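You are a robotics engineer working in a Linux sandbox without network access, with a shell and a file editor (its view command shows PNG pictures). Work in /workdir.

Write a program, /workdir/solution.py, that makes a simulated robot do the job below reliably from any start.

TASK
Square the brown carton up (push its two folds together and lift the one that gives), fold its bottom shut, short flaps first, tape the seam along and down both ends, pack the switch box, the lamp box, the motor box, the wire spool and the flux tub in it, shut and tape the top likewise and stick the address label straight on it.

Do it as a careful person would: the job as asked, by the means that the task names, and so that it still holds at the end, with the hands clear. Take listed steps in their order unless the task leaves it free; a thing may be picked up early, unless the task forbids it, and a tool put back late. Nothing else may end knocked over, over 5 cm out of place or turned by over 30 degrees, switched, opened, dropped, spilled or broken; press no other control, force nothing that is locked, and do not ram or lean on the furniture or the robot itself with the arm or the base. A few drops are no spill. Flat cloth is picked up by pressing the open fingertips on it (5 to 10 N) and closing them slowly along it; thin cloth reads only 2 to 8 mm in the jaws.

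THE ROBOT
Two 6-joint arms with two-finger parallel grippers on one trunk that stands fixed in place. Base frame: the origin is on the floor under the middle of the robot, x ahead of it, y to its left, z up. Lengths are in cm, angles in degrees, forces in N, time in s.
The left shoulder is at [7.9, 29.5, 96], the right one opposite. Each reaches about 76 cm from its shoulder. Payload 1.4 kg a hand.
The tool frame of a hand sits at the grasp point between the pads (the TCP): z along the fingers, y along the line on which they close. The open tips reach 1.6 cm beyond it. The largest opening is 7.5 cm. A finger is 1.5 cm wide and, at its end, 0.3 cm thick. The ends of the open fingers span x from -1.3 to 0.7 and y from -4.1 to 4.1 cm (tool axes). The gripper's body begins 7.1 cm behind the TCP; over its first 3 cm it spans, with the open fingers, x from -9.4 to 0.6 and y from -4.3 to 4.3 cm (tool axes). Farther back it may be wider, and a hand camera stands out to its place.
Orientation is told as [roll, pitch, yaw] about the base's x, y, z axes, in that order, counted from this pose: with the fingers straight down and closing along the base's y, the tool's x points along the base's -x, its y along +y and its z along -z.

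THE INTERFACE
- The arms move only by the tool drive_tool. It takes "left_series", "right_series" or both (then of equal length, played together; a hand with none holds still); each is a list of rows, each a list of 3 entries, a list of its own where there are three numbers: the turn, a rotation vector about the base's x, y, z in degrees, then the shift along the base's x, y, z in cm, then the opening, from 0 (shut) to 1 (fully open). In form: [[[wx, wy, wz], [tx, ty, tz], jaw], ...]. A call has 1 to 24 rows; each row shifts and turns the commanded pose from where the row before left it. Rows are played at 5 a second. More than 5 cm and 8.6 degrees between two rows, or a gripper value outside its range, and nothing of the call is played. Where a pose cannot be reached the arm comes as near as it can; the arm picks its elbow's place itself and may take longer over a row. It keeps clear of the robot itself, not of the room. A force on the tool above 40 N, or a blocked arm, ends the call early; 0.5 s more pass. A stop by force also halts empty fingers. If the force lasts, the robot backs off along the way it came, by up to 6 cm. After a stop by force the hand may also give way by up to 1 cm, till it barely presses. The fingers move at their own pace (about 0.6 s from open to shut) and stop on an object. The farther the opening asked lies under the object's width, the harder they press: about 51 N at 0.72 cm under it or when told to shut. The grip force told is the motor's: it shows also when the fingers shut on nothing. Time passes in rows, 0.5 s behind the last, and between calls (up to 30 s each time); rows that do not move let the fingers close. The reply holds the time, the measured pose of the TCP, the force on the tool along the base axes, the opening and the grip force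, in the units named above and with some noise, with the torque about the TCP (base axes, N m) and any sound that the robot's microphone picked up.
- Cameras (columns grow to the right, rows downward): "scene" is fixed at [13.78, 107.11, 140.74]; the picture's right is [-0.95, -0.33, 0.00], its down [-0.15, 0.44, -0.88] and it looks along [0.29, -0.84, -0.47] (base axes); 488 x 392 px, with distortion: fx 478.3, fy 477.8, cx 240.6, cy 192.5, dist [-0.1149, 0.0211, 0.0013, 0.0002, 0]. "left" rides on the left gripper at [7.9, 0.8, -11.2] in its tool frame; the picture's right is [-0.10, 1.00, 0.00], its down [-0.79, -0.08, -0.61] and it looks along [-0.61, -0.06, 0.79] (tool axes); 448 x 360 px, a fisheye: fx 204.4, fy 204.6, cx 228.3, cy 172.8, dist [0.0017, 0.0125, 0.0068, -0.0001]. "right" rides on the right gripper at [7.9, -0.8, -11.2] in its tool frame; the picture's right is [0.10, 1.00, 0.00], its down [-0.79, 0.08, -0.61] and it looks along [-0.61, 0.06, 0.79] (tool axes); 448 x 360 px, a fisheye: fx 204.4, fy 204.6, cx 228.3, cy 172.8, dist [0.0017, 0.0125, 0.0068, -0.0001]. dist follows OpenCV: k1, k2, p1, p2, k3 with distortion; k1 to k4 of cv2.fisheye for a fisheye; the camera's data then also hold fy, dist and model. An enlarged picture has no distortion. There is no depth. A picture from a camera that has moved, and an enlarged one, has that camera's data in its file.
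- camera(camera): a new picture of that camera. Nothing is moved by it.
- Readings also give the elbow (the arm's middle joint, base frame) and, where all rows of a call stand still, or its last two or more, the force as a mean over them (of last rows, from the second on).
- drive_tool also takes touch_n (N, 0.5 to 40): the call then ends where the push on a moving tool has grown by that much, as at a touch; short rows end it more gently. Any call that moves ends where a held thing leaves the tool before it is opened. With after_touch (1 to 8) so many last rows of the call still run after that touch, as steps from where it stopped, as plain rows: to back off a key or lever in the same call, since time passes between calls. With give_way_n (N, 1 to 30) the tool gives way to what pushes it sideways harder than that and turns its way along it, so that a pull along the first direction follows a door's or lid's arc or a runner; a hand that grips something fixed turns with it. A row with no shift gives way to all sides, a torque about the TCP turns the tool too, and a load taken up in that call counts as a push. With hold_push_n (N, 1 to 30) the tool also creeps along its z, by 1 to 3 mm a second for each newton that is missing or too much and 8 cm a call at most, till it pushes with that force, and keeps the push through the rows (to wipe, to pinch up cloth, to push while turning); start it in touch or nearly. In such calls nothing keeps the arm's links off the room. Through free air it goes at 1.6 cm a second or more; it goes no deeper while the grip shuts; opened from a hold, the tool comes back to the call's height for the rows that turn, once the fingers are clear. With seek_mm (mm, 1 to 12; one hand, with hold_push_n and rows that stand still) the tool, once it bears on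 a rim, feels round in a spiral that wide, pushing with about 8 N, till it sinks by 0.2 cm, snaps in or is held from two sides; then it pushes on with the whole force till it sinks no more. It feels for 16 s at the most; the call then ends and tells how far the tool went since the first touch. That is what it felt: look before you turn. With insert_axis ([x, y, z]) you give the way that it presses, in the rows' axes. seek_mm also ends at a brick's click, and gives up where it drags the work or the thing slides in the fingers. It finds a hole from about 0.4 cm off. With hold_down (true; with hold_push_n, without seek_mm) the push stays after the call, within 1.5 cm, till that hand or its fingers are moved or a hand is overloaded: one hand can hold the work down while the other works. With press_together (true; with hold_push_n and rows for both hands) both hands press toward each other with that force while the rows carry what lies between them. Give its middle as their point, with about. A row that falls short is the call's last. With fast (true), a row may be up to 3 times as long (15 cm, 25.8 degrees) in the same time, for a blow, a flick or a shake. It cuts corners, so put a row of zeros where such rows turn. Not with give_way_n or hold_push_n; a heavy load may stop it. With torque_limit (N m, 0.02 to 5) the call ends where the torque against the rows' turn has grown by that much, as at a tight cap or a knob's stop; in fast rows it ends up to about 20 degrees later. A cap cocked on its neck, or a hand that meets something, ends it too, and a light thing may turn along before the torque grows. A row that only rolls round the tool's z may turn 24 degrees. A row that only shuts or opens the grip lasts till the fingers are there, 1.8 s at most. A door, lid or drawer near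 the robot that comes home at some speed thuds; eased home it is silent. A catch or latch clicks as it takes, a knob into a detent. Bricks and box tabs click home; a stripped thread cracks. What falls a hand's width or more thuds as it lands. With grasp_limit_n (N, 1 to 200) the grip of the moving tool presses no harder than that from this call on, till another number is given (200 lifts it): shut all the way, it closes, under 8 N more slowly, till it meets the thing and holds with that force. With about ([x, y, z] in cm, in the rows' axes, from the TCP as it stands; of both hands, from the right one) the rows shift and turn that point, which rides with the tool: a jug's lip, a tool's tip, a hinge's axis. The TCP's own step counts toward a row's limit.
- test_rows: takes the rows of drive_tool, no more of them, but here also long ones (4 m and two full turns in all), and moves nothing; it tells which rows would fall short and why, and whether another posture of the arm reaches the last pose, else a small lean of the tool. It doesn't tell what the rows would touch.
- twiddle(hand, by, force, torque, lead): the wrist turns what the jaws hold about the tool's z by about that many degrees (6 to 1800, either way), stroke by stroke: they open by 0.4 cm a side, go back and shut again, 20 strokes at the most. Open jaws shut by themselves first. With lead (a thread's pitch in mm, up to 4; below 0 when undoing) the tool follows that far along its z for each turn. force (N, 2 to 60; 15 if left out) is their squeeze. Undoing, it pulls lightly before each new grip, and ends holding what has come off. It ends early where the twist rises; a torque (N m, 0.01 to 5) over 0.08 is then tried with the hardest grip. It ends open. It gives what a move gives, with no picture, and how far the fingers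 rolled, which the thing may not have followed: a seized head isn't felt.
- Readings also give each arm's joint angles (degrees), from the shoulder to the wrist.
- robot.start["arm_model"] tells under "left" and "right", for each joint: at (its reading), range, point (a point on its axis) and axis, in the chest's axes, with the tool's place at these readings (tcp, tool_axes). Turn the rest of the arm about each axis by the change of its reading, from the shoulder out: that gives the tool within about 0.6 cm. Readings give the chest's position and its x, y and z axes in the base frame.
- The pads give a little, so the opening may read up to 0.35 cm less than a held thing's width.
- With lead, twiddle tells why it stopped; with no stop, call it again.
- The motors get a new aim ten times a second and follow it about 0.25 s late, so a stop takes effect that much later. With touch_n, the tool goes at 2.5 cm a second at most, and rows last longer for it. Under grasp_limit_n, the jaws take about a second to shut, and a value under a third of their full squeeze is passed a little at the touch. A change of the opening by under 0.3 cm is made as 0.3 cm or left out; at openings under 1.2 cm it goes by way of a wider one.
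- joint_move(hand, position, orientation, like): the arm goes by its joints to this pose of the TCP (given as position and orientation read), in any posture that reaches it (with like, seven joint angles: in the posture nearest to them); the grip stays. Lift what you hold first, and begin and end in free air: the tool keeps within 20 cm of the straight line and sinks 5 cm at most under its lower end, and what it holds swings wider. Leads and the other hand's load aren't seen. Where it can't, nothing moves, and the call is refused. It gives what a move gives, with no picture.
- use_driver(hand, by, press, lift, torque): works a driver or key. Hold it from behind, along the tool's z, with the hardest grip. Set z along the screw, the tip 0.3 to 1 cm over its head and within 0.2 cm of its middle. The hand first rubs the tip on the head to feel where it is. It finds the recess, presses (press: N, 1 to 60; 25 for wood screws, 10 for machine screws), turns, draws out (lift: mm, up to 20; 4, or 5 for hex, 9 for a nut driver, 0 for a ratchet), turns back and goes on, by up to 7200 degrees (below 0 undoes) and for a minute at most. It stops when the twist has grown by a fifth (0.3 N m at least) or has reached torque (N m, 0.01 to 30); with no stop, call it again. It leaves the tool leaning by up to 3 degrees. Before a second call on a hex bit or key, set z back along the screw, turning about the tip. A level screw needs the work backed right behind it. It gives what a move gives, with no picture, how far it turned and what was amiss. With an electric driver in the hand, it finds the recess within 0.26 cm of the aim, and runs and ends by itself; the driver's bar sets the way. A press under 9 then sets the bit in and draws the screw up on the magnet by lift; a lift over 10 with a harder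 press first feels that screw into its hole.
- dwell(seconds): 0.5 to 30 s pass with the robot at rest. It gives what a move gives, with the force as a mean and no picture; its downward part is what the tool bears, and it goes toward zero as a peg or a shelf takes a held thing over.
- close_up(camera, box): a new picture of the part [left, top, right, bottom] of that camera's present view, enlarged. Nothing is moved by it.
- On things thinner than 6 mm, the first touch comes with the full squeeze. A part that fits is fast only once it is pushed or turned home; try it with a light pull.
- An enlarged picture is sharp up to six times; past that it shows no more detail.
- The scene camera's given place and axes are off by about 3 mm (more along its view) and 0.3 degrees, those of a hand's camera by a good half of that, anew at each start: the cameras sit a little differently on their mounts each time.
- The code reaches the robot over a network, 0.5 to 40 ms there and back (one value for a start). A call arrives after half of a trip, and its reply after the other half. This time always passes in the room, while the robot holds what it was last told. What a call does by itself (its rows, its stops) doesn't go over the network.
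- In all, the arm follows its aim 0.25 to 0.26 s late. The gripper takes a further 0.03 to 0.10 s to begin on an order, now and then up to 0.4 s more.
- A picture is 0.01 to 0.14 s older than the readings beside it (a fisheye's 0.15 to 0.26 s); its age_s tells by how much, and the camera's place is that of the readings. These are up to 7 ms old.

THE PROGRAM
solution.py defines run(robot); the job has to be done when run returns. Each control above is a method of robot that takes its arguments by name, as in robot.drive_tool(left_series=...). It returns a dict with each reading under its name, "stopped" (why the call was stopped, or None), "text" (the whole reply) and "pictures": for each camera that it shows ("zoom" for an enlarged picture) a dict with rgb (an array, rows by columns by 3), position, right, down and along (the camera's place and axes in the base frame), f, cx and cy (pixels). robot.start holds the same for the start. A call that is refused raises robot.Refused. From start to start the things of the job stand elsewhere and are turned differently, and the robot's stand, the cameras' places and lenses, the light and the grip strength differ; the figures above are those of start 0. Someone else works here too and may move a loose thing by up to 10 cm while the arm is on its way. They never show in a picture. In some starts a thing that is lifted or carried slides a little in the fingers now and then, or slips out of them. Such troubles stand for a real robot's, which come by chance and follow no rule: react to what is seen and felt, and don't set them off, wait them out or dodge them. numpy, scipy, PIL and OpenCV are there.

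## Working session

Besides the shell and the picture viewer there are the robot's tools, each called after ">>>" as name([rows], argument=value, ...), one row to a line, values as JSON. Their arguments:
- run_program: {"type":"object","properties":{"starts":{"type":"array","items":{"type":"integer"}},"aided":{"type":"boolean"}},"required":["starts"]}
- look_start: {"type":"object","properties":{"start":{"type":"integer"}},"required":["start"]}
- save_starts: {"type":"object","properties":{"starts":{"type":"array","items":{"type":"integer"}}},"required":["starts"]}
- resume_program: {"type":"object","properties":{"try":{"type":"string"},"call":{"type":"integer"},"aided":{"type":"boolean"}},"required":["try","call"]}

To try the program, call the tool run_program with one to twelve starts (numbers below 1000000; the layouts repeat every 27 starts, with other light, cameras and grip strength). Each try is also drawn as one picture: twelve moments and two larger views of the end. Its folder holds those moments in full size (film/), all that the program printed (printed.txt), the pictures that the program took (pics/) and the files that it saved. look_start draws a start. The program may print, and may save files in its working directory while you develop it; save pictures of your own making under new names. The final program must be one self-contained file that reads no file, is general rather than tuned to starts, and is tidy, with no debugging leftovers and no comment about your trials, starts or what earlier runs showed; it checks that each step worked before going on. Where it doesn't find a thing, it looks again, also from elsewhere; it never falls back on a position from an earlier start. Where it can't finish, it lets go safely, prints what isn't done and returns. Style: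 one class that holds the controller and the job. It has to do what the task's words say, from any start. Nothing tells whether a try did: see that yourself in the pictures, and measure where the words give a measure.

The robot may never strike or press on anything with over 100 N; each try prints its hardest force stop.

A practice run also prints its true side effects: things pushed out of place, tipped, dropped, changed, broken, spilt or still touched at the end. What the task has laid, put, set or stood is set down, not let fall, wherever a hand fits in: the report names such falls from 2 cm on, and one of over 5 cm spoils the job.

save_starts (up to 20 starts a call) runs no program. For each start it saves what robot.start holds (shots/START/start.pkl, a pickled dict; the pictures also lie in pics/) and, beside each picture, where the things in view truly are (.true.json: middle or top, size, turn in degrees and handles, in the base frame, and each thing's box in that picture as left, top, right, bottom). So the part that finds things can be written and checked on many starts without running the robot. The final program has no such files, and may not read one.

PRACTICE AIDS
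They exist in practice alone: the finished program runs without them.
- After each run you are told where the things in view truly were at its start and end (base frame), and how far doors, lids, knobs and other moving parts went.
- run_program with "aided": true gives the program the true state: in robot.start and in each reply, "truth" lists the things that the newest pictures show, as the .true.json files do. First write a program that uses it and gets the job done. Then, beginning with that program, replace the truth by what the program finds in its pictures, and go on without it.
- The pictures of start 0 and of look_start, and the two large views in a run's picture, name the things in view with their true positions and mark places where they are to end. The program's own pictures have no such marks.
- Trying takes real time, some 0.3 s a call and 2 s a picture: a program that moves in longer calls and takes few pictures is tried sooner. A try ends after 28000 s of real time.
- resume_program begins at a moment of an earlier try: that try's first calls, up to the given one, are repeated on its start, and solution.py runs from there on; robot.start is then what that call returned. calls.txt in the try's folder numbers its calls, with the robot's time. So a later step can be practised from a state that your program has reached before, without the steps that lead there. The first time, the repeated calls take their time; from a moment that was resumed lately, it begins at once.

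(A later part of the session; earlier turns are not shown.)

```bash
cd /workdir; cat src/devrun.py; cat src/lib.py; cat solution.py; cat src/e_carton.py; cat ed.py
```

```text
import sys; sys.path.insert(0,'/workdir/src')
from lib import *
import lib, traceback
DEV=dict(truth_carton=True, upto=99, hooks=None)
class Dev(Packer):
    def __init__(s,robot):
        Packer.__init__(s,robot); s.n=0; s.truth={}; s.fresh={}; s.views=[]; s.stage=0; s.cpu=time.process_time(); s.t0=time.time()
        s.startno=int(re.findall(r'start(\d+)',os.getcwd())[-1]); s.logf=open('log.txt','w'); s.quiet=False
        s.note_truth(robot.start)
        if s.now['time_s']>0:
            fs=sorted(glob.glob('/workdir/runs/*_start%d/state_*.pkl'%s.startno),key=os.path.getmtime)[::-1]; best=None
            for f in fs:
                d=pickle.load(open(f,'rb')); c=abs(d['t']-s.now['time_s'])+sum(norm((d['at'][h]-s.read(h))[:3,3]) for h in HANDS)
                if best is None or c<best[0]-1e-6: best=(c,f,d)
            s.log('resume',best[:2]); s.__dict__.update(best[2]['state'])
    def log(s,*a): print('#%d t%.0f'%(s.n,s.now['time_s']),*a,file=s.logf,flush=True)
    def note_truth(s,r):
        if r.get('truth'): s.fresh={t['name']:t for t in r['truth']}; s.truth.update(s.fresh)
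    def call(s,control,**kw):
        r=Packer.call(s,control,**kw); s.n+=1; s.note_truth(r)
        extra=[l[:150] for l in r['text'].split('\n') if 'heard' in l.lower() or 'out of reach' in l]
        if r['stopped'] or extra: s.log('  !',sys._getframe(1).f_code.co_name,s.where(),r['stopped'],*extra)
        return r
    def where(s):
        return '/'.join(f.name for f in traceback.extract_stack() if f.filename.endswith('g_job.py') and f.name not in('play','drive','call','<lambda>','swing'))
    def true_box(s):
        t={k.replace('brown carton','').strip():v for k,v in s.fresh.items() if k.startswith('brown carton')}
        w=[180-v['now'] if 'back' in k else v['now'] for k,v in t.items() if k.endswith('wall')]; th=np.radians(w[0] if w else getattr(s,'shear',90)); s.shear=np.degrees(th)
        v=np.array([np.cos(th),-np.sin(th),0])*7.5; mid={'front':-v+Y*.17,'back':v-Y*.17,'left':-X*10.67,'right':X*10.67}; A=[];B=[]
        for k,p in t.items():
            w=k.split()
            if k=='': A.append(mid['front']); B.append(p['centre'])
            elif k.endswith('wall'): A.append(mid[w[0]]); B.append(p['centre'])
            elif k.endswith('flap'): A.append(mid[w[0]]+Z*(5.6 if w[0] in('front','back') else 5.2)*(1 if w[1]=='top' else -1)); B.append(p['pivot'])
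        if len(A)<3: return None
        A=np.array(A);B=np.array(B);Rr=Rotation.align_vectors(B-B.mean(0),A-A.mean(0))[0].as_matrix(); C=pose(B.mean(0)-Rr@A.mean(0),Rr)
        S0=rim(s.box) if s.box else flat(0,0,-90)@turn(0,90); lying=abs(C[2,2])<.7; want=S0[:3,2] if s.box and s.box.lying==lying else Z if not lying else -S0[:3,1]
        e=np.sign(C[:3,2]@want); x=C[:3,0]*np.sign(C[:3,0]@S0[:3,0]); z=e*C[:3,2]; S=pose(C[:3,3]+5.6*z,np.column_stack([x,np.cross(z,x),z])); fl=[0]*4; sk=0
        for k,m in mid.items():
            l=app(inv(S)@C,m); i=(L if l[0]<0 else R) if k in('left','right') else (N if l[1]<0 else F); fl[i]=s.truth.get('brown carton %s %s flap'%(k,'top' if e>0 else 'bottom'),{}).get('now',0)
            if i==F: sk=np.degrees(np.arctan2(l[0],l[1]))
        b=carton(*S[:2,3],yaw_of(S),sk,fl,s.box.depth if s.box else OPEN_DEPTH,lying); b.tilt=norm(rvec(inv(rim(b))@S)); b.dz=S[2,3]-rim(b)[2,3]; return b
    def see(s,hand):
        v=Packer.see(s,hand)
        if s.stage:
            w=SimpleNamespace(**v.__dict__); w.rgb=np.clip(v.rgb/1.3,0,255).astype(np.uint8)
            s.views.append(dict(view=w,where=s.where(),stage=s.stage,n=s.n,truth=dict(s.fresh),box=pickle.loads(pickle.dumps(s.box)),true_box=s.true_box() if s.box else None,tool={h:s.tool(h) for h in HANDS},grasp=s.grasp,places=dict(s.places),width={h:s.width(h) for h in HANDS}))
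        return v
    def measure_carton(s,*a,**k):
        exp=s.box.numbers.copy(); r=Packer.measure_carton(s,*a,**k); b=s.true_box()
        if b is None: s.log('  carton',exp.round(1),'->',s.box.numbers.round(1)); return r
        s.log('  carton true',b.numbers.round(1),'tilt %.0f dz %.1f'%(b.tilt,b.dz),'lying'*b.lying,'off',(s.box.numbers-b.numbers).round(1))
        if DEV['truth_carton']: s.box=b
        return r
    def find(s,name,hand):
        n=s.n; T=Packer.find(s,name,hand)
        try: E=inv(true_pose(s.truth,name))@T; e='off %s %.1f'%(E[:3,3].round(1),wrap(yaw_of(E),180))
        except KeyError: e=''
        s.log('  found',name,place_of(T).round(1),e,'%.2f'%DEBUG[-1][1]); return T
    def still_there(s,name,hand):
        k=len(DEBUG); r=Packer.still_there(s,name,hand)
        if not r: s.log('  NOT still there',name,DEBUG[k:k+1])
        return r
    def travel(s,hand,T,jaw=None):
        t=time.process_time()
        try: return Packer.travel(s,hand,T,jaw)
        except RuntimeError:
            q,m=s.reach(hand,T); s.log('  travel failed',hand,T[:3,3],q.round(),'margin %.0f'%m,'gaps',clearance(hand,np.array([s.posture(hand),q]),s.balls(hand),s.room(),s.arm(OTHER[hand]))); raise
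        finally:
            if time.process_time()-t>3: s.log('  slow travel',s.where(),'%.0fs'%(time.process_time()-t))
    def drive(s,ways,*a,**k):
        for h,w in ways.items():
            q,m=s.reach(h,np.reshape(w,(-1,4,4)))
            if m.min()<0: s.log('  beyond reach',h,s.where(),'%.0f'%m.min(),q[m.argmin()].round())
        r=Packer.drive(s,ways,*a,**k)
        if DEV['hooks']: DEV['hooks'](s,ways)
        return r
    def roll(s,S,way):
        r=Packer.roll(s,S,way); b=s.true_box(); g=s.fresh.get('blue tape gun')
        s.log('  roll',way[-1][:3],r.round(1),'box',(b.numbers-s.box.numbers)[:3].round(1) if b else '','gun off',(S[:3,:3].T@(g['centre']-(s.tool('right')@inv(s.grasp))[:3,3])).round(1) if g else ''); return r
    def dump(s):
        keep={k:v for k,v in s.__dict__.items() if k not in('robot','now','views','logf','n','cpu','t0','startno')}
        pickle.dump(dict(state=keep,t=s.now['time_s'],at={h:s.read(h) for h in HANDS}),open('state_%02d.pkl'%s.stage,'wb'))
        pickle.dump(s.views,open('views.pkl','wb'))
    def go(s):
        steps=s.steps(); text=''
        try:
            while s.stage<min(len(steps),DEV['upto']):
                text,step=steps[s.stage]; s.log('==',s.stage,text,'real %.0f cpu %.0f'%(time.time()-s.t0,time.process_time()-s.cpu)); step(); s.stage+=1
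                if s.stage==1: s.log('  spots',s.flat_spot,s.spot,place_of(s.gun_spot),'edge',s.edge)
                s.dump()
            s.log('== done','real %.0f cpu %.0f'%(time.time()-s.t0,time.process_time()-s.cpu)); print('done')
        except Exception as e:
            s.log('FAILED',text,traceback.format_exc()[-700:]); print('FAILED',s.stage,repr(e)[:100]); pickle.dump(s.views,open('views.pkl','wb'))
import pickle, json, sys, time, glob, os
for f in sorted(glob.glob('/workdir/src/[a-g]_*.py')): exec(compile(open(f).read(), f, 'exec'))
np.set_printoptions(precision=2, suppress=True, linewidth=220)
STARTS=[0,2,5,6,7,8,9,13,14,21,23,25]
def survey(n):
    log,sc,truth=pickle.load(open('/workdir/runs/076_start%d/cal.pkl'%n,'rb')); V=[]
    for h,q,T,cmd,pic,F in log:
        q=joints(h,T)[0]; v=make_view(pic,h,T,q); P,r=arm_balls(h,q,hand_balls(h,0)); v.free=free_pixels(v,P,r); V.append(v)
    return V,truth
def sheet(ims,cols,scale=1,name='/workdir/m.png'):
    ims=[cv2.resize(np.ascontiguousarray(i),None,fx=scale,fy=scale,interpolation=cv2.INTER_AREA) for i in ims]; h=max(i.shape[0] for i in ims); w=max(i.shape[1] for i in ims)
    out=np.zeros((h*-(-len(ims)//cols),w*cols,3),np.uint8)
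    for k,i in enumerate(ims): out[k//cols*h:k//cols*h+i.shape[0],k%cols*w:k%cols*w+i.shape[1]]=i if i.ndim==3 else i[...,None]
    cv2.imwrite(name,out[...,::-1])
def tag(i,t): i=np.ascontiguousarray(i).copy(); cv2.putText(i,str(t),(3,16),0,.55,(255,255,0),2); return i

def placed(n):
    V,truth=survey(n); place_views(V,pickle.load(open('/workdir/runs/076_start%d/err.pkl'%n,'rb'))); return V,truth
DEBUG=[0]
def balanced(n):
    V,truth=placed(n)
    for h in HANDS:
        own=[v for v in V if v.hand==h]; p=plan_view(own,(35,80,-60,60),74,1.); w=np.median(p.rgb[p.free>0],0)
        for v in own: v.rgb=(v.rgb*(WOOD/w)).astype(np.float32)
    return V,truth
def true_pose(truth,name):
    if name=='flat carton': t=truth['brown carton']; return flat(*t['centre'][:2],t['yaw'])@pose([7.5,0,0])
    t=truth[{'tray':'order tray','tape gun':'blue tape gun','label':'address label'}.get(name,name)]
    return flat(*t['centre'][:2],t['yaw']+90*(name=='label'),t['foot_top_z'][0] if name in SIZES else 74)
import sys; sys.path.insert(0,'/workdir/src')
from devrun import *
def run(robot):
    Dev(robot).go()


# ---------------------------------------------------------------- the opened carton

# Its walls and flaps: the short ones at the left and right end of the seam, the near and the far long one.
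L, R, N, F = range(4)
HALF_WALL = np.array([7.85, 7.85, 10.85, 10.85])
FLAP, OPEN_DEPTH, SHUT_DEPTH = 7.5, 18.7, 11.55


def carton(x, y, yaw, skew=0, flaps=(0, 0, 0, 0), depth=OPEN_DEPTH, lying=False):
    """A carton with the middle of its upper (if lying: nearer) rim over x, y; a flap's angle is 0 when straight, 90 when shut."""
    return SimpleNamespace(numbers=np.array([x, y, yaw, skew, *flaps], float), depth=depth, lying=lying)


def rim(box, numbers=None):
    """The frame in the middle of the rim: x along the seam, y to the far wall, z out of the carton."""
    x, y, yaw = (box.numbers if numbers is None else numbers).T[:3]
    return flat(x, y, yaw) @ (pose([0, 0, 7.85], spin(0, 90)) if box.lying else pose([0, 0, box.depth]))


def hinges(box, numbers=None):
    """Frames on the four hinges (x along, y outward, z along the wall), and those of the flaps on them."""
    numbers = box.numbers if numbers is None else numbers
    skew = spin(2, -numbers[..., 3])
    H = np.stack([pose([-10.67, 0, -.4], skew) @ turn(2, 90), pose([10.67, 0, -.4], skew) @ turn(2, -90),
                  pose(-7.67 * skew[..., 1], spin(2, 180)), pose(7.67 * skew[..., 1])], -3)
    H = rim(box, numbers)[..., None, :, :] @ H
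    return H, H @ turn(0, numbers[..., 4:])


def plates(box, numbers=None):
    out = []
    for wall, flap, half in zip(*hinges(box, numbers), HALF_WALL):
        out += placed_blocks(wall, [block(-half, half, -.18, .18, -box.depth, 0)]) + placed_blocks(flap, [block(.5 - half, half - .5, -.18, .18, 0, FLAP)])
    return out


def flap_axes(box, k, angle):
    return hinges(box)[0][k] @ turn(0, angle)
def sub(f,*pairs):
    f='/workdir/src/'+f; s=open(f).read()
    for a,b in zip(pairs[::2],pairs[1::2]):
        assert s.count(a)==1,(s.count(a),a); s=s.replace(a,b)
    open(f,'w').write(s)
def cut(f,start,end,new):
    f='/workdir/src/'+f; s=open(f).read(); assert s.count(start)==1,(s.count(start),start); i=s.index(start); j=s.index(end,i+1) if end else len(s); open(f,'w').write(s[:i]+new+s[j:])
```

```bash
cd /workdir; cat src/a_geo.py; cat src/f_plan.py
```

```text
"""Squares, folds, tapes, packs and labels the brown carton. Lengths in cm, angles in degrees, forces in N."""
import re
from types import SimpleNamespace

import cv2
import numpy as np
from scipy.optimize import least_squares
from scipy.sparse.csgraph import dijkstra
from scipy.spatial.transform import Rotation

X, Y, Z = np.eye(3)
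HANDS = ('left', 'right')
SIDE = {'left': 1, 'right': -1}
OTHER = {'left': 'right', 'right': 'left'}
TABLE = 74.0


# ---------------------------------------------------------------- poses

def norm(v):
    return np.linalg.norm(v, axis=-1)


def unit(v):
    v = np.asarray(v, float)
    return v / norm(v)[..., None]


def spin(k, degrees):
    """Rotations about the base axis number k."""
    a = np.radians(np.asarray(degrees, float))
    R = np.zeros(a.shape + (3, 3))
    i, j = (k + 1) % 3, (k + 2) % 3
    R[..., k, k] = 1
    R[..., i, i] = R[..., j, j] = np.cos(a)
    R[..., j, i] = np.sin(a)
    R[..., i, j] = -np.sin(a)
    return R


DOWN = np.diag([-1.0, 1.0, -1.0])


def rpy(roll, pitch, yaw):
    return spin(2, yaw) @ spin(1, pitch) @ spin(0, roll) @ DOWN


def rmat(vector):
    return Rotation.from_rotvec(np.radians(vector)).as_matrix()


def rvec(R):
    return np.degrees(Rotation.from_matrix(R[..., :3, :3]).as_rotvec())


def pose(p=(0, 0, 0), R=np.eye(3)):
    p, R = np.asarray(p, float), np.asarray(R, float)
    T = np.zeros(np.broadcast_shapes(p.shape[:-1], R.shape[:-2]) + (4, 4))
    T[..., :3, :3], T[..., :3, 3], T[..., 3, 3] = R, p, 1
    return T


def turn(k, degrees):
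    return pose(R=spin(k, degrees))


def flat(x, y, yaw, z=TABLE):
    return pose(np.stack(np.broadcast_arrays(x, y, z), -1), spin(2, yaw))


def inv(T):
    R = np.swapaxes(T[..., :3, :3], -1, -2)
    return pose(-(R @ T[..., :3, 3:])[..., 0], R)


def app(T, p):
    """Points p (..., n, 3), or one point, carried by the pose or poses T."""
    p = np.asarray(p, float)
    if p.ndim == 1:
        return T[..., :3, :3] @ p + T[..., :3, 3]
    return p @ np.swapaxes(T[..., :3, :3], -1, -2) + T[..., None, :3, 3]


def shifted(T, d):
    return pose(T[..., :3, 3] + np.asarray(d, float), T[..., :3, :3])


def blend(A, B, s):
    return pose(A[:3, 3] + s * (B[:3, 3] - A[:3, 3]), rmat(s * rvec(B[:3, :3] @ A[:3, :3].T)) @ A[:3, :3])


def yaw_of(T):
    return np.degrees(np.arctan2(T[..., 1, 0], T[..., 0, 0]))


def wrap(degrees, period=360):
    return (degrees + period / 2) % period - period / 2


def zy(z, y):
    """The orientation with the fingers along z, closing about along y."""
    x = unit(np.cross(y, z))
    return np.column_stack([x, np.cross(unit(z), x), unit(z)])


def zx(z, x):
    return zy(z, np.cross(z, x))


def grid(*axes):
    return np.stack(np.meshgrid(*axes, indexing='ij'), -1).reshape(-1, len(axes)).astype(float)


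def span(middle, reach, step):
    return middle + np.arange(-round(reach / step), round(reach / step) + 1) * step


# ---------------------------------------------------------------- the arms

LIMITS = np.array([[-148, 173], [-88, 118], [2, 175], [-88, 88], [2, 178], [-118, 118]], float)
UPPER, FORE, LINK, BEND = 26.4, 25.22, 7.41, 13.75
WRIST = np.array([-4.4, 0, -16.62])
TIP = np.array([-.15, 0, 1.85])
STIFFNESS = np.array([80, 80, 80, 10, 10, 10.])


def foot(hand):
    return np.array([6, 30 * SIDE[hand], 96.0])


def links(hand, Q):
    """Shoulder, elbow, wrist pitch joint and wrist; the last link's axes; the tool's pose."""
    side, Q = SIDE[hand], np.asarray(Q, float)
    base = spin(2, -side * Q[..., 0])
    shoulder = foot(hand) + 2 * base[..., 0]
    elbow = shoulder + UPPER * (base @ spin(1, Q[..., 1]))[..., 2]
    pitch = elbow + FORE * (base @ spin(1, Q[..., 1] + Q[..., 2] - BEND))[..., 2]
    last = base @ spin(1, Q[..., 1] + Q[..., 2] + Q[..., 3])
    wrist = pitch + LINK * last[..., 2]
    R = last @ spin(0, -side * (Q[..., 4] - 90)) @ spin(2, -side * Q[..., 5])
    return shoulder, elbow, pitch, wrist, last, pose(wrist - R @ WRIST, R)


def tool_at(hand, Q):
    return links(hand, Q)[-1]


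def joints(hand, T):
    """Joint angles for tool poses, and their margin to the nearest limit (negative: out of reach)."""
    side = SIDE[hand]
    W = app(T, WRIST) - foot(hand)
    heading = np.degrees(np.arctan2(W[..., 1], W[..., 0]))
    M = spin(2, -heading) @ T[..., :3, :3]
    pitch = np.arctan2(M[..., 0, 2], M[..., 2, 2])
    pitch = np.where(pitch < -1, pitch + 2 * np.pi, pitch)
    out, up = norm(W[..., :2]) - 2 - LINK * np.sin(pitch), W[..., 2] - LINK * np.cos(pitch)
    far = np.hypot(out, up)
    elbow = np.arccos(np.clip((far ** 2 - UPPER ** 2 - FORE ** 2) / (2 * UPPER * FORE), -1, 1))
    lift = np.arctan2(out, up) - np.arctan2(FORE * np.sin(elbow), UPPER + FORE * np.cos(elbow))
    Q = np.stack([-side * heading, np.degrees(lift), np.degrees(elbow) + BEND, np.degrees(pitch - lift - elbow) - BEND,
                  90 + side * np.degrees(np.arcsin(np.clip(M[..., 1, 2], -1, 1))),
                  -side * np.degrees(np.arctan2(M[..., 1, 0], M[..., 1, 1]))], -1)
    return Q, np.minimum(np.minimum(Q - LIMITS[:, 0], LIMITS[:, 1] - Q).min(-1), 4 * (UPPER + FORE - far))


def moments(hand, Q, force, at):
    """The joint torques (N m) of a force at a point of the hand."""
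    shoulder, elbow, pitch, wrist, last, T = links(hand, Q)
    side, across = SIDE[hand], last[..., 1]
    axes = np.stack([-side * Z + 0 * across, across, across, across, -side * last[..., 0], -side * T[..., :3, 2]], -2)
    points = np.stack([foot(hand) + 0 * across, shoulder, elbow, pitch, wrist, wrist], -2)
    return (np.cross(np.asarray(at)[..., None, :] - points, force) * axes).sum(-1) / 100


def own_weight(hand, Q):
    shoulder, elbow, pitch, wrist, _, T = links(hand, Q)
    parts = (((shoulder + elbow) / 2, 11.8, 2), ((elbow + pitch) / 2, 9.8, 3), ((pitch + wrist) / 2, 4.4, 4), (app(T, [-4, 0, -11]), 10.8, 5))
    return sum(moments(hand, Q, -Z * weight, at) * (np.arange(6) < bearers) for at, weight, bearers in parts)


def tip_pose(p, R, tip=TIP):
    return pose(np.asarray(p, float) - R @ np.asarray(tip, float), R)


def loaded(hand, T, *loads):
    """The aim at which the soft arm rests at T while it exerts these (force, point) loads."""
    q = joints(hand, T)[0]
    return tool_at(hand, q + np.degrees(sum(moments(hand, q, force, at) for force, at in loads) / STIFFNESS))


# ---------------------------------------------------------------- clearance

FINGER = np.array([(.2, 1.55, .3), (-.5, 1.55, .3), (.2, .6, .35), (-1.4, .6, .35), (.2, -.6, .45), (-1.2, -.6, .45), (-2.5, -.6, .45),
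                   (0, -2, .65), (-1.8, -2, .65), (-3.4, -2, .65), (-.3, -3.6, .95), (-2.7, -3.6, .95), (-4.7, -3.6, .95),
                   (-.5, -5.3, 1.2), (-3.3, -5.3, 1.2), (-6, -5.3, 1.2), (-9, -6.2, 1.2)])
ARM_RADII = np.array([3.6, 3.3, 3.6] + [3.3] * 5 + [4.8] + [3.6] * 4 + [4.5])
BODY = [(pose([1, 0, 83]), np.array([13.5, 48, 3])), (pose([-7, 0, 120]), np.array([3, 3, 40]))]
BENCH = (pose([70, 0, TABLE - 4]), np.array([52, 100, 4]))


def hand_balls(hand, width):
    """Balls (x, y, z, radius) that cover the hand and its camera, in the tool frame."""
    x, z, r = FINGER.T
    fingers = [np.c_[x, s * (width / 2 + .8 * r), z, r] for s in (-1, 1)]
    palm = [(x, y, -7.5, 1.35) for x in (-8.3, -5.7, -3.1, -.6) for y in (-3.15, 0, 3.15)]
    motor = [(-4.4, 0, z, 3) for z in (-10.5, -13.5, -16.6)]
    camera = [(x, .5 * SIDE[hand], -12, .8) for x in (.5, 2.3, 4.1, 5.9)] + [(8.6, .8 * SIDE[hand], -12, 1.8)]
    return np.vstack(fingers + [palm, motor, camera])


def arm_balls(hand, Q, balls):
    """Centres and radii of the balls that cover the hand and the arm."""
    shoulder, elbow, pitch, wrist, last, T = links(hand, Q)
    arm = [wrist - 4.6 * last[..., 0], (pitch + wrist) / 2]
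    arm += [pitch + (elbow - pitch) * s for s in np.linspace(0, 1, 7)] + [elbow + (shoulder - elbow) * s for s in np.linspace(.2, 1, 5)]
    return np.concatenate([app(T, balls[:, :3]), np.stack(arm, -2)], -2), np.r_[balls[:, 3], ARM_RADII]


def box_gap(P, T, half):
    d = np.abs((P - T[:3, 3]) @ T[:3, :3]) - half
    return norm(np.maximum(d, 0)) + np.minimum(d.max(-1), 0)


def ball_gap(P, r, O, ro):
    squares = (P * P).sum(-1)[..., None] + (O * O).sum(-1)[..., None, :] - 2 * P @ np.swapaxes(O, -1, -2)
    return (np.sqrt(np.maximum(squares, 0)) - r[:, None] - ro).min((-1, -2))


def clearance(hand, Q, balls, boxes, other=None):
    """The least gap between the arm at these joint angles and boxes, its own upper arm and the other arm."""
    P, r = arm_balls(hand, Q, balls)
    n = len(balls)
    gap = ball_gap(P[..., :n, :], r[:n], P[..., -5:, :], r[-5:]) + 1
    for T, half in boxes:
        gap = np.minimum(gap, (box_gap(P, T, half) - r).min(-1))
    if other is not None:
        gap = np.minimum(gap, ball_gap(P, r, *other) - 1)
    return gap


# ---------------------------------------------------------------- finding ways

JOINT_LEVERS = np.array([.7, .7, .5, .35, .3, .15])


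def reading_for(hand, T, error):
    """The pose that the arm reads when its tool truly is at T, or as near as the joints allow."""
    Q = q = joints(hand, shifted(T, -stand_error(hand, error)))[0]
    for _ in range(2):
        q = Q - joint_error(hand, q, error)
    return tool_at(hand, np.clip(q, LIMITS[:, 0] + .5, LIMITS[:, 1] - .5))


def between(a, b, step):
    return np.linspace(a, b, int(norm((b - a) * JOINT_LEVERS) / step) + 2)[1:]


def route(start, goal, gap, room):
    """Joint angles that lead from start to goal with this much room, less only near the ends; or None."""
    ends = np.array([start, goal])
    tight = np.minimum(gap(ends), room) - .25

    def free(Q):
        return gap(Q) >= np.minimum((tight + .15 * norm((Q[:, None] - ends) * JOINT_LEVERS)).min(1), room)

    def clear(a, b):
        Q = between(a, b, 1)
        return free(Q[::-4]).all() and free(Q).all()

    if clear(start, goal):
        return [start, goal]
    rng = np.random.default_rng(0)
    for count in (300, 800):
        along = start + (goal - start) * np.clip(rng.uniform(-.6, 1.6, (count, 1)), 0, 1)
        nodes = np.clip(along + rng.normal(size=(count, 6)) * rng.uniform(2, 30, (count, 1)), LIMITS[:, 0] + 7, LIMITS[:, 1] - 7)
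        nodes = np.vstack([ends, nodes[free(nodes)]])
        cost, tried = norm((nodes[:, None] - nodes) * JOINT_LEVERS) ** 1.6 + 5, {}
        for _ in range(count // 2):
            before = dijkstra(cost, indices=1, return_predecessors=True)[1]
            way = [0]
            while way[-1] > 1 or len(way) == 1:
                way.append(before[way[-1]])
            if way[-1] < 0:
                break
            for leg in zip(way, way[1:]):
                if leg not in tried:
                    tried[leg] = clear(*nodes[list(leg)])
                if not tried[leg]:
                    cost[leg] = cost[leg[::-1]] = 0
            if all(tried[leg] for leg in zip(way, way[1:])):
                short = [0]
                while short[-1] < len(way) - 1:
                    short.append(next(k for k in range(len(way) - 1, 0, -1) if k == short[-1] + 1 or clear(nodes[way[short[-1]]], nodes[way[k]])))
                return [nodes[way[k]] for k in short]
    return None


def cramping(T, blocks, boxes, room):
    """By how much these blocks, set down at each of the poses T, come nearer to the boxes than room."""
    P = app(T, np.vstack([app(B, oblong(-h[0], h[0], -h[1], h[1], 0, 2)[:, :3]) for B, h in blocks]) * [1, 1, 0] + .6 * Z)
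    lack = np.maximum(room - np.array([box_gap(P, B, half) for B, half in boxes]), 0)
    return (lack.max(-1) + .1 * np.maximum(lack - room, 0).sum(-1)).sum(0)


def place_of(T):
    return np.array([T[0, 3], T[1, 3], yaw_of(T)])


def slide_way(start, goal, blocks, boxes):
    """Places (x, y, yaw) by which these blocks slide from start to goal past the boxes."""
    start = np.r_[start[:2], goal[2] + wrap(start[2] - goal[2])]
    off = np.vstack([[0, 0, 0], np.random.default_rng(0).uniform(-1, 1, (300, 3)) * [9, 9, 5 + abs(goal[2] - start[2]) / 2]])
    via, s = (start + goal) / 2 + off, np.linspace(0, 1, 9)[1:, None]
    ways = np.concatenate([start + (via - start)[:, None] * s, via[:, None] + (goal - via)[:, None] * s], 1)
    lack = cramping(flat(*np.moveaxis(ways, -1, 0)), blocks, boxes, 2) ** 2
    return np.vstack([start, ways[np.argmin(lack.mean(1) + .02 * norm(off * [1, 1, .3]))]])


def orientations(yaws, pitches, rolls):
    angles = grid(yaws, pitches, rolls)
    return angles, rpy(angles[:, 2], -angles[:, 1], angles[:, 0])
```

```bash
cd /workdir; cat src/b_cam.py; cat src/c_fit.py; cat src/d_things.py
```

```text
# ---------------------------------------------------------------- pictures

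def make_view(picture, hand, T, q):
    """A hand camera's picture, taken with the tool read at T."""
    u, _, v = np.linalg.svd(np.column_stack([picture['right'], picture['down'], picture['along']]))
    return SimpleNamespace(
        hand=hand, q=q, rgb=np.asarray(picture['rgb']), mount=inv(T) @ pose(picture['position'], u @ v), T=pose(picture['position'], u @ v),
        f=np.array([picture['f'], picture.get('fy', picture['f'])]), centre=np.array([picture['cx'], picture['cy']]),
        dist=picture['dist'] if picture.get('model') == 'fisheye' else None, free=None)


def project(view, P):
    if isinstance(view.dist, str):
        return ((P - view.corner) / view.step)[..., 1::-1]
    p = (P - view.T[:3, 3]) @ view.T[:3, :3]
    if view.dist is None:
        return p[..., :2] / np.maximum(p[..., 2:], 1e-3) * view.f + view.centre
    r = norm(p[..., :2]) + 1e-9
    t = np.arctan2(r, p[..., 2])
    return p[..., :2] * (t * np.polyval([*view.dist[3::-1], 1], t * t) / r)[..., None] * view.f + view.centre


def sample(image, uv, how=cv2.INTER_LINEAR):
    shape = uv.shape[:-1]
    count = int(np.prod(shape))
    rows = np.resize(np.clip(uv, -9, 9999).astype(np.float32), (-(-count // 1024), 1024, 2))
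    out = cv2.remap(image, rows, None, how)
    return out.reshape((-1,) + image.shape[2:])[:count].reshape(shape + image.shape[2:])


def free_pixels(view, centres, radii):
    """Where the picture shows the room, and not these balls or the lens's dark rim."""
    hidden = np.zeros(view.rgb.shape[:2], np.uint8)
    rays = centres - view.T[:3, 3]
    ring = unit(spin(2, np.arange(0, 360, 30))[:, :, 0])
    for c, r, ray in zip(centres, radii, rays):
        if norm(ray) > r + 1 and unit(ray) @ view.T[:3, 2] > .1:
            outline = project(view, c + (r * 1.1 + .15 + .3 * (.5 < r < 1.3)) * ring @ zy(ray, view.T[:3, 0] + .01).T)
            cv2.fillConvexPoly(hidden, np.clip(outline, -5000, 5000).astype(np.int32), 1)
    hidden = cv2.morphologyEx(hidden, cv2.MORPH_CLOSE, cv2.getStructuringElement(cv2.MORPH_ELLIPSE, (25, 25)))
    if view.dist is not None:
        v, u = np.indices(hidden.shape)
        hidden[np.hypot((u - view.centre[0]) / view.f[0], (v - view.centre[1]) / view.f[1]) > 1.08] = 1
    hidden[[0, -1]] = hidden[:, [0, -1]] = 1
    return 1 - cv2.dilate(hidden, np.ones((3, 3), np.uint8))


def plan_points(x0, x1, y0, y1, z, step):
    """The places of the pixels of a plan view: rows along x, columns along y."""
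    return np.stack(np.broadcast_arrays(np.arange(x0, x1, step)[:, None], np.arange(y0, y1, step), z), -1)


# ---------------------------------------------------------------- how the arms differ from their readings

# A hand's errors: 6 joint offsets, 3 of the stand, 6 of the camera's mount, 6 of the joints' give under the arm's weight.
ERROR_SIZES = np.array([.4, .2, .3, 3, 1.5, 2] + [.09, .11, .09] + [.11, .11, .18, .12, .12, .12] + [.001, .012, .012, .05, .04, .001])
SAG = np.array([0, .049, .072, .28, .57, 0])
PLAY = np.array([0, .064, .051, .08, .07, 0])


def joint_error(hand, Q, error):
    weight = own_weight(hand, Q)
    return error[:6] + (SAG + error[15:]) * weight + PLAY * np.tanh(weight / .05)


def stand_error(hand, error):
    """The readings are about right in the middle of the arm's range."""
    T = pose([43, 28 * SIDE[hand], 83.5], DOWN)
    q = joints(hand, T)[0]
    return (T - tool_at(hand, q + joint_error(hand, q, error)))[:3, 3] + error[6:9] + [.05, 0, .15]


def true_tool(hand, Q, error):
    return shifted(tool_at(hand, Q + joint_error(hand, Q, error)), stand_error(hand, error))


def place_views(views, errors):
    for hand in HANDS:
        own, error = [v for v in views if v.hand == hand], errors[hand]
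        if own:
            for view, T in zip(own, true_tool(hand, np.array([v.q for v in own]), error)):
                view.T = T @ view.mount @ pose(error[9:12], rmat(error[12:15]))


def grain(view, P, blur):
    """The picture's fine pattern on these places, and where it is seen from near enough."""
    uv = project(view, P)
    grey = sample(np.log(cv2.cvtColor(view.rgb, cv2.COLOR_RGB2GRAY).astype(np.float32) + 8), uv, cv2.INTER_CUBIC)
    return grey - cv2.GaussianBlur(grey, (0, 0), blur), sample(view.free, uv, cv2.INTER_NEAREST) * (norm(P - view.T[:3, 3]) < 60)


def landmarks(view):
    """Bearings, rough places and descriptions of the marks that a picture shows on the bench."""
    P = plan_points(18, 95, -70, 70, TABLE + 1, .16)
    pattern, seen = grain(view, P, 10)
    image = np.clip(128 + 200 * np.sign(pattern) * np.abs(pattern) ** .7, 0, 255).astype(np.uint8)
    sift = cv2.SIFT_create(1000, contrastThreshold=.015, edgeThreshold=8)
    marks = {tuple(np.round(k.pt)): cv2.KeyPoint(*k.pt, k.size, 0, k.response, k.octave)
             for k in sift.detect(image, cv2.erode(seen, np.ones((9, 9), np.uint8))) if k.size < 22}
    if len(marks) < 5:
        return None
    marks, looks = sift.compute(image, list(marks.values()))
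    places = P[0, 0] + np.array([(k.pt[1], k.pt[0], 0) for k in marks]) * .16
    return unit(app(inv(view.T), places)), places, np.sqrt(looks / (looks.sum(1, keepdims=True) + 1e-6))


def matches(views, within):
    """Pairs of views, with their bearings, that show the same mark."""
    marks, found = [landmarks(v) for v in views], []
    for i, a in enumerate(marks):
        for j, b in enumerate(marks[:i]):
            if a and b:
                unlike = 2 - 2 * a[2] @ b[2].T
                unlike[np.hypot(a[1][:, :1] - b[1][:, 0], a[1][:, 1:2] - b[1][:, 1]) > within] = 2
                best, two = unlike.argmin(1), np.partition(unlike, 1, axis=1)
                good = (two[:, 0] < .6 * two[:, 1]) & (two[:, 0] < .2) & (unlike.argmin(0)[best] == np.arange(len(best)))
                found += [(i, j, *a[0][k], *b[0][best[k]]) for k in np.flatnonzero(good)]
    return np.array(found).reshape(-1, 8)


def bearings(views, pairs):
    T = np.array([v.T for v in views])
    A, B = T[pairs[:, 0].astype(int)], T[pairs[:, 1].astype(int)]
    return (A[:, :3, :3] @ pairs[:, 2:5, None])[..., 0], (B[:, :3, :3] @ pairs[:, 5:8, None])[..., 0], A[:, :3, 3], B[:, :3, 3]


def misses(views, pairs):
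    """By how many degrees the two rays to each mark miss each other."""
    a, b, p, q = bearings(views, pairs)
    na, nb = np.cross(q - p, b), np.cross(q - p, a)
    return np.degrees((a * na).sum(1) / np.hypot(norm(na), norm(nb)))


def tempered(e, scale):
    return np.sign(e) * np.sqrt(np.log1p((e / scale) ** 2))


def calibrate(views):
    """The errors of both arms with which the rays to like marks meet, and how many pairs of rays then do."""
    def errors(x):
        return dict(zip(HANDS, x.reshape(2, -1) * ERROR_SIZES))

    def residuals(x, pairs, scale):
        place_views(views, errors(x))
        return np.r_[tempered(misses(views, pairs), scale) * (600 / (len(pairs) + 600)) ** .5, x]

    x = np.zeros(2 * len(ERROR_SIZES))
    for within, most, scales in ((12, 20, (1.5, .4)), (9, 1, (.18,))):
        pairs = matches(views, within)
        pairs = pairs[np.abs(misses(views, pairs)) < most]
        for scale in scales:
            x = least_squares(residuals, x, args=(pairs, scale), max_nfev=10).x
        place_views(views, errors(x))
    return errors(x), int((np.abs(misses(views, pairs)) < .25).sum())


# ---------------------------------------------------------------- fitting outlines to pictures

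def slopes(rgb):
    tone = cv2.GaussianBlur(np.log(rgb.astype(np.float32) + 14), (0, 0), .7)
    light = tone.mean(2, keepdims=True)
    tone = light + 2.5 * (tone - light)
    return cv2.Sobel(tone, -1, 1, 0, scale=1 / 8), cv2.Sobel(tone, -1, 0, 1, scale=1 / 8)


def edge_field(gu, gv, free, faint):
    """For each pixel the strength and the doubled angle of the edge through it; strong edges count little more than clear ones."""
    uu, vv, uv = (gu * gu).mean(2), (gv * gv).mean(2), (gu * gv).mean(2)
    return np.dstack([vv - uu, -2 * uv]) * (free / (cv2.GaussianBlur(uu + vv, (0, 0), 1.5) + faint ** 2))[..., None].astype(np.float32)


def edges(view, blur):
    fields = view.__dict__.setdefault('fields', {})
    if 0 not in fields:
        fields[0] = edge_field(*slopes(view.rgb), view.free, .016)
    if blur not in fields:
        fields[blur] = cv2.GaussianBlur(fields[0], (0, 0), blur) * np.hypot(1, blur / 1.2)
    return fields[blur]


def plan_view(views, box, z, step=.2):
    """What the views together show in a level plane: things at that height come out sharp."""
    P = plan_points(*box, z, step)
    total, gu, gv, colour = 1e-4, 0, 0, 0
    for view in views:
        ray = view.T[:3, 3] - P
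        far, uv = norm(ray), project(view, P)
        free = cv2.erode(sample(view.free, uv, cv2.INTER_NEAREST), np.ones((5, 5), np.uint8))
        weight = (free * (far < 65) * (ray[..., 2] / far) ** 2 * (30 / far) ** 2).astype(np.float32)[..., None]
        rgb = sample(view.rgb, uv)
        u, v = slopes(rgb)
        total, gu, gv, colour = total + weight, gu + weight * u, gv + weight * v, colour + weight * rgb
    free = (total[..., 0] > .02).astype(np.uint8)
    return SimpleNamespace(dist='plan', corner=P[0, 0], step=step, rgb=colour / total, free=free,
                           fields={0: edge_field(gu / total, gv / total, free, .012)})


def line(a, b, n):
    """Points along an edge, each with a second one a little further on."""
    a, b = np.asarray(a, float), np.asarray(b, float)
    P = a[..., None, :] + (b - a)[..., None, :] * ((np.arange(n) + .5) / n)[:, None]
    return np.concatenate([P, P + .1 * unit(b - a)[..., None, :]], -1)


def outline(corners, every=1.0, closed=True):
    corners = np.asarray(corners, float)
    ends = list(zip(corners, np.roll(corners, -1, 0)))[:None if closed else -1]
    return np.vstack([line(a, b, max(1, round(norm(b - a) / every))) for a, b in ends])


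def oblong(x0, x1, y0, y1, z, every=1.0):
    return outline([(x0, y0, z), (x1, y0, z), (x1, y1, z), (x0, y1, z)], every)


def circle(x, y, z, radius, n=24):
    R = spin(2, np.arange(n) * 360 / n)
    P = R[:, :, 0] * radius + [x, y, z]
    return np.hstack([P, P + .1 * R[:, :, 1]])


def carried(T, lines):
    return np.concatenate([app(T, lines[..., :3]), app(T, lines[..., 3:])], -1)


def in_sight(view, P, boxes):
    """Which points the view shows, with these boxes in the way."""
    seen = sample(view.free, project(view, P), cv2.INTER_NEAREST) > 0
    if isinstance(view.dist, str):
        return seen
    for T, half in boxes:
        p, eye = app(inv(T), P), app(inv(T), view.T[:3, 3])
        half = np.maximum(half - .12, .02)
        with np.errstate(all='ignore'):
            ends = np.stack([(-half - p) / (eye - p), (half - p) / (eye - p)])
        enter, leave = ends.min(0).max(-1), ends.max(0).min(-1)
        seen &= (enter > leave) | (leave < .004) | (enter > 1)
    return seen


def agreement(view, lines, blur):
    """How well each point of these outlines lies on a like edge of the view; blur is in cm."""
    uv = project(view, lines[..., :3])
    d = unit(project(view, lines[..., 3:]) - uv + 1e-9)
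    pixel = view.step if isinstance(view.dist, str) else norm(lines.reshape(-1, 6)[::7, :3].mean(0) - view.T[:3, 3]) / view.f[0]
    field = sample(edges(view, round(2 * blur / pixel) / 2), uv)
    return field[..., 0] * (d[..., 0] ** 2 - d[..., 1] ** 2) + field[..., 1] * 2 * d[..., 0] * d[..., 1]


def rating(views, model, guesses, blur, seen=None):
    out = []
    for part in np.array_split(guesses, -(-len(guesses) // 2000)):
        lines = model(part)
        if seen is None:
            out.append(np.mean([agreement(v, lines, blur).mean(-1) for v in views], 0))
        else:
            total = sum(agreement(v, lines[:, s], blur).sum(-1) for v, s in zip(views, seen) if s.any())
            out.append(np.zeros(len(part)) + total / (sum(s.sum() for s in seen) + 5))
    return np.concatenate(out)


def fit(views, model, guess, doubt, solids=None, blurs=(.8, .5, .3, .15, 0, 0), pull=.01, tries=300):
    """The numbers near guess with which model's outlines lie best on the views' edges, and how well they do."""
    rng = np.random.default_rng(0)
    guess, doubt = np.asarray(guess, float), np.asarray(doubt, float)
    best, spread = guess, np.diag(doubt)
    for blur in blurs:
        P = model(best[None])[0, :, :3]
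        seen = [in_sight(v, P, solids(best) if solids else []) for v in views]
        guesses = np.vstack([best, best + rng.normal(size=(tries, len(best))) @ spread])
        score = rating(views, model, guesses, blur, seen)
        order = np.argsort(pull * (((guesses - guess) / (doubt + 1e-9)) ** 2).sum(1) - score)
        best, off = guesses[order[0]], guesses[order[:tries // 20]] - guesses[order[0]]
        spread = np.linalg.cholesky(off.T @ off / len(off) + np.diag(doubt / 40 + 1e-9) ** 2).T
    return best, score[order[0]]


# ---------------------------------------------------------------- the things on the bench

WOOD = np.array([170, 148, 108])
COLOURS = dict(wood=(.13, -.29, 5, .04, .3), card=(.18, -.36, 5, .04, .3), steel=(-.02, -.04, 5.25, .06, .25), white=(-.02, -.05, 5.55, .08, .3),
               dark=(-.05, 0, 4.5, .08, .3), blue=(-.35, .3, 4.75, .15, .4), orange=(.37, -.66, 5, .14, .4), red=(.7, -.1, 4.85, .25, .4),
               yellow=(.11, -.8, 5.15, .16, .4), green=(-.4, -.3, 4.9, .16, .4))


def likeness(rgb, colour):
    """How like a colour these pixels are, from 0 to 1."""
    red, blue, light, tint, shade = COLOURS[colour]
    t = np.log(np.asarray(rgb, np.float32) + 10)
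    off = ((t[..., 0] - t[..., 1] - red) ** 2 + (t[..., 2] - t[..., 1] - blue) ** 2) / tint ** 2 + (t.mean(-1) - light) ** 2 / shade ** 2
    return (1 / (1 + off / 2) ** 2).astype(np.float32)


def block(x0, x1, y0, y1, z0, z1):
    return pose([(x0 + x1) / 2, (y0 + y1) / 2, (z0 + z1) / 2]), np.abs([x1 - x0, y1 - y0, z1 - z0]) / 2


def placed_blocks(T, blocks):
    return [(T @ B, half) for B, half in blocks]


def patch(x0, x1, y0, y1, z):
    return grid(np.linspace(x0, x1, 7), np.linspace(y0, y1, 7), [z])


def thing(level, lines, patches, blocks, yaws, step, least):
    """How a thing looks (edges and coloured patches), the room it takes, and how to search for it; z counts from its foot."""
    return SimpleNamespace(level=level, lines=np.vstack(lines), patches=patches, blocks=blocks, yaws=yaws, step=step, least=least)


def small_box(size, colour):
    x, y, z = size[0] / 2, size[1] / 2, size[2]
    lines = [oblong(-x, x, -y, y, z, .5), oblong(-.9 * x, .9 * x, -.6 * y, .6 * y, z)]
    patches = [(colour, oblong(-x + .2, x - .2, -y + .35, y - .35, z, .5)[:, :3]), ('white', oblong(-.8 * x, .8 * x, -.45 * y, .45 * y, z)[:, :3])]
    return thing(z, lines, patches, [block(-x, x, -y, y, 0, z)], np.arange(-90, 90, 6), .15, .55)


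def small_drum(size, colour, rings):
    r, z = size[0] / 2, size[2]
    return thing(z, [circle(0, 0, z, k) for k in rings], [(colour, circle(0, 0, z, .7 * r)[:, :3])], [block(-r, r, -r, r, 0, z)], [0], .15, .55)


SIZES = {'switch box': (7, 3.6, 2.4), 'lamp box': (6, 3.8, 2.6), 'motor box': (5.6, 4, 3.4), 'wire spool': (4.6, 4.6, 2.8), 'flux tub': (3.8, 3.8, 3.8)}
BOARD_FACE = turn(1, -54)
THINGS = {
    'switch box': small_box(SIZES['switch box'], 'red'),
    'lamp box': small_box(SIZES['lamp box'], 'yellow'),
    'motor box': small_box(SIZES['motor box'], 'green'),
    'wire spool': small_drum(SIZES['wire spool'], 'white', (2.3, .55)),
    'flux tub': small_drum(SIZES['flux tub'], 'orange', (1.9,)),
    'flat carton': thing(.9, [oblong(-2.7, 17.8, y * 5.6, y * 13.1, 1, 1.5) for y in (-1, 1)] + [oblong(-17.7, -3.35, y * 5.2, y * 12.8, .8, 1.5) for y in (-1, 1)]
                         + [line([x, y * 5.6, 1.1], [x, y * 12.7, 1.1], 12) for x in (-3.35, -2.7) for y in (-1, 1)]
                         + [line([x, -5.5, .6], [x, 5.5, .6], 8) for x in (-18, 18)],
                         [('card', patch(-16, 16, -11, 11, .7))], [block(-18, 18, -13.1, 13.1, 0, 1.2)], np.arange(-180, 180, 3), .3, .4),
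    'tray': thing(1, [oblong(-8.5, 8.5, -13, 13, 1.2)], [('steel', oblong(-7.5, 7.5, -12, 12, .6)[:, :3])], [block(-8.5, 8.5, -13, 13, 0, 1.2)],
                  np.arange(-180, 0, 4), .3, .4),
    'tape gun': thing(5.2, [circle(3.6, 1, 5.45, 5.4, 30), circle(3.6, 1, 5.45, 3.75), oblong(-15.35, -2.35, -2.8, -.6, 4.4, .7), circle(13.8, -4.9, 5.4, 1.3, 8)],
                      [('blue', np.vstack([patch(2, 5, -.5, 2.5, 5.4), patch(-14, -3, -2, -1.4, 4.4)])), ('orange', circle(3.6, 1, 5.4, 4.6)[:, :3])],
                      [block(-15.4, -2, -3.1, -.3, 0, 4.6), block(-2, 9, -4.5, 6.4, 0, 5.8), block(9, 15.4, -6.3, 1, 0, 5.8)], np.arange(-180, 180, 4), .3, .45),
    'label': thing(7.5, [oblong(-4.5, 4.5, -2.8, 2.8, 7.5, .5), oblong(-1.3, 9.3, -5.9, 5.9, 7.5, 2)],
                   [('white', oblong(-4.2, 4.2, -2.5, 2.5, 7.5)[:, :3]), ('dark', outline([(0, 4.5, 7.5), (7, 4.5, 7.5), (7, -4.5, 7.5), (0, -4.5, 7.5)], 1, False)[:, :3])],
                   [block(-2.1, 9.7, -6, 6, 0, 7.5)], np.arange(-180, 180, 4), .25, .45),
    'board': thing(.2, [line([0, -21, .2], [0, 21, .2], 40)], [('steel', patch(.6, 2.5, -20, 20, .2)), ('wood', patch(-1.5, -.6, -20, 20, .2))],
                   [(BOARD_FACE @ pose([15, 0, -2]), np.array([15, 21.5, 2.2]))], np.arange(-45, 46, 3), .3, .3)}


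def search(plan, kind):
    """The place and turn at which a thing fits a plan view best."""
    layers = [edges(plan, 1)[..., 0], edges(plan, 1)[..., 1]] + [likeness(plan.rgb, colour) * plan.free for colour, _ in kind.patches]
    layers, best = [np.ascontiguousarray(layer, np.float32) for layer in layers], (-9, None)
    reach = int(norm(kind.lines[:, :2]).max() / plan.step) + 3
    for yaw in kind.yaws:
        R = spin(2, yaw)[:2, :2]
        d = unit(kind.lines[:, 3:5] - kind.lines[:, :2]) @ R.T
        marks = [(kind.lines, d[:, 1] ** 2 - d[:, 0] ** 2), (kind.lines, 2 * d[:, 0] * d[:, 1])] + [(P, .7) for _, P in kind.patches]
        score = 0
        for layer, (P, weight) in zip(layers, marks):
            kernel = np.zeros((2 * reach + 1,) * 2, np.float32)
            np.add.at(kernel, tuple(np.round(P[:, :2] @ R.T / plan.step + reach).astype(int).T), weight / len(P))
            score = score + cv2.filter2D(layer, -1, kernel, borderType=cv2.BORDER_CONSTANT)
        at = np.unravel_index(score.argmax(), score.shape)
        if score[at] > best[0]:
            best = score[at], [*(plan.corner[:2] + np.array(at) * plan.step), yaw]
    return best[1]


def locate(views, name, area, floor=TABLE):
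    """A thing's pose, searched for in this area, or None."""
    kind = THINGS[name]
    guess = search(plan_view(views, area, floor + kind.level, kind.step), kind)
    near = sorted(views, key=lambda v: norm(v.T[:3, 3] - [*guess[:2], floor]))
    near = [v for v in near if in_sight(v, app(flat(*guess, floor), kind.lines[:, :3]), []).mean() > .5][:8]
    if not near:
        return None
    best, score = fit(near, lambda g: carried(flat(*g.T), kind.lines), [*guess, floor], [.4, .4, 2.5, .15], blurs=(.3, .15, 0, 0))
    T, shown = flat(*best), []
    for colour, P in kind.patches:
        P = app(T, P)
        shown.append(np.concatenate([likeness(sample(v.rgb, project(v, P)), colour)[in_sight(v, P, [])] for v in near] + [[0]]).mean())
    if DEBUG: DEBUG.append((name, score, shown, best - [*guess, floor]))
    return T if score > kind.least and min(shown) > .15 else None


def bench_edges(views):
    """The x of the bench's front edge and the y of its right end."""
    plan = plan_view(views, (10, 60, -100, 50), TABLE, .4)
    wood = (likeness(plan.rgb, 'wood') + likeness(plan.rgb, 'card') > .1) * plan.free
    front = np.argmax(np.cumsum(.35 - wood.sum(1) / (plan.free.sum(1) + 1)))
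    end = np.argmax(np.cumsum(.35 - wood[front:].sum(0) / (plan.free[front:].sum(0) + 1)))
    return plan.corner[:2] + plan.step * np.array([front, end])
```

```bash
cd /workdir; sed -n 485,503p src/g_job.py; tail -22 runs/077_start1/calls.txt | cut -c1-260; for n in 13 5 7; do grep -v "^ \|^Runtime" runs/077_start$n/log.txt | cut -c1-170; done; ls runs/077_start1/film; ls dev; ls runs/027*
```

```text
        def stance(hand, angle):
            s = np.interp(angle, SHORT_ANGLES, range(3))
            A, B = SHORT_STANCES[hand][min(int(s), 1):][:2]
            return blend(pose(R=A), pose(R=B), s - min(int(s), 1))[:3, :3]

        contact = self.on_flaps((L, R), stance, 5.8, .5)
        for _ in range(3):
            start = self.box.numbers[4:6].copy()
            if start.min() > 80:
                return
            for hand, angle in zip(HANDS, start):
                self.travel(hand, contact(hand, angle, 2.5)[0], 0)
            stages = [np.maximum(start, a) for a in (-90, -30, -15, 0, 8, 18, 30, 45, 60, 78, 96, 115) if a == -90 or a > start.min()]
            stages += [(115, 135), (115, 150), (115, 162), (115, 162), (115, 120), (135, 120), (150, 120), (162, 120), (162, 120), (120, 115)]
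            self.lead(contact, stages, -2 * Y, [-3, -7, -3], [3, 0, 3])
            self.lead(contact, [(120, 115), 60], 0 * Y, 0, 0)
            self.draw_back()
            self.box.numbers[4:6] = 90
            self.measure_carton()
79 156.9 s drive_tool
80 158.7 s drive_tool
81 160.4 s drive_tool
82 161.6 s drive_tool
83 163.0 s drive_tool
84 166.4 s drive_tool
85 168.2 s drive_tool
86 168.2 s camera
87 172.1 s drive_tool
88 174.9 s drive_tool
89 178.0 s drive_tool
90 179.4 s drive_tool
91 181.5 s drive_tool
92 182.7 s drive_tool
93 183.6 s drive_tool
94 184.6 s drive_tool
95 185.6 s drive_tool
96 186.7 s drive_tool
97 188.0 s drive_tool
98 189.2 s drive_tool
99 190.2 s drive_tool
100 191.2 s drive_tool
#0 t0 == 0 finding the things real 0 cpu 0
#60 t82   spots [ 45.5   3.  -90. ] [ 43.9   0.  -35. ] [ 41.4 -34.5 -67.5] edge 32.400000000000006
#60 t82 == 1 clearing the gun away real 263 cpu 61
#62 t114   found tape gun [ 52.5 -11.8   7.6] off [ 0.   0.2 -0.2] -0.4 1.26
#72 t135 == 2 squaring the carton real 338 cpu 63
#75 t140   found flat carton [ 53.6  16.1 -96.5] off [ 0.5  0.1 -0.2] -0.5 1.07
#89 t169   found flat carton [ 45.5   3.6 -90.7] off [ 0.2 -0.3  0. ] 0.3 1.00
#103 t193   ! play square_up/push_folds stopped in row 2 (left hand): the force on the tool passed its limit at 40 N (the readings are from after the stop); the commanded
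#103 t193 FAILED squaring the carton  r=Packer.drive(s,ways,*a,**k)

#0 t0 == 0 finding the things real 0 cpu 0
#60 t80   spots [ 45.5  -2.  -90. ] [ 43.   0. -35.] [ 34.8 -40.5 -97.5] edge 22.8
#60 t80 == 1 clearing the gun away real 265 cpu 62
#62 t112   found tape gun [ 47.6 -32.   -0.2] off [-0.   0.1 -0.3] -0.2 1.33
#73 t133 == 2 squaring the carton real 344 cpu 65
#76 t140   found flat carton [48.1  4.1  7.7] off [-0.3 -0.2  0.2] -0.3 1.06
#90 t171   found flat carton [ 42.3  -3.1 -43.5] off [0.  0.1 0. ] 0.5 0.88
#102 t194   found flat carton [ 45.   -2.7 -88.3] off [ 0.2 -0.4  0.1] -0.3 0.96
#116 t217   ! play square_up/push_folds stopped in row 2 (left hand): the force on the tool passed its limit at 40 N (the readings are from after the stop); the commanded
#116 t217 FAILED squaring the carton  r=Packer.drive(s,ways,*a,**k)

#0 t0 == 0 finding the things real 0 cpu 0
#60 t82   spots [ 45.5  -6.  -90. ] [ 42.  -3. -35.] [  32.6  -54.  -120. ] edge 17.6
#60 t82 == 1 clearing the gun away real 267 cpu 62
#62 t113   found tape gun [ 42.8 -33.6   8.2] off [ 0.1  0.3 -0.2] -0.8 1.35
#73 t136 == 2 squaring the carton real 345 cpu 64
#77 t147   found flat carton [  36.7   -3.7 -106.4] off [ 0.2 -0.4  0.4] -0.4 1.02
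#90 t175   found flat carton [ 45.9  -6.6 -88.8] off [ 0.1 -0.3 -0.1] 0.2 0.93
#114 t216 FAILED squaring the carton  cpu %.0f'%(time.time()-s.t0,time.process_time()-s.cpu)); step(); s.stage+=1
TypeError: can't multiply sequence by non-int of type 'numpy.bool'

00_0s.png
01_12s.png
02_25s.png
03_38s.png
04_50s.png
05_63s.png
06_82s.png
07_123s.png
08_138s.png
09_159s.png
10_178s.png
11_191s.png
__pycache__
base.py
bot.py
box.py
job.py
pack.py
plan.py
sfm.py
tbot.py
calls.txt
film
film.png
pics
printed.txt
solution.py
```

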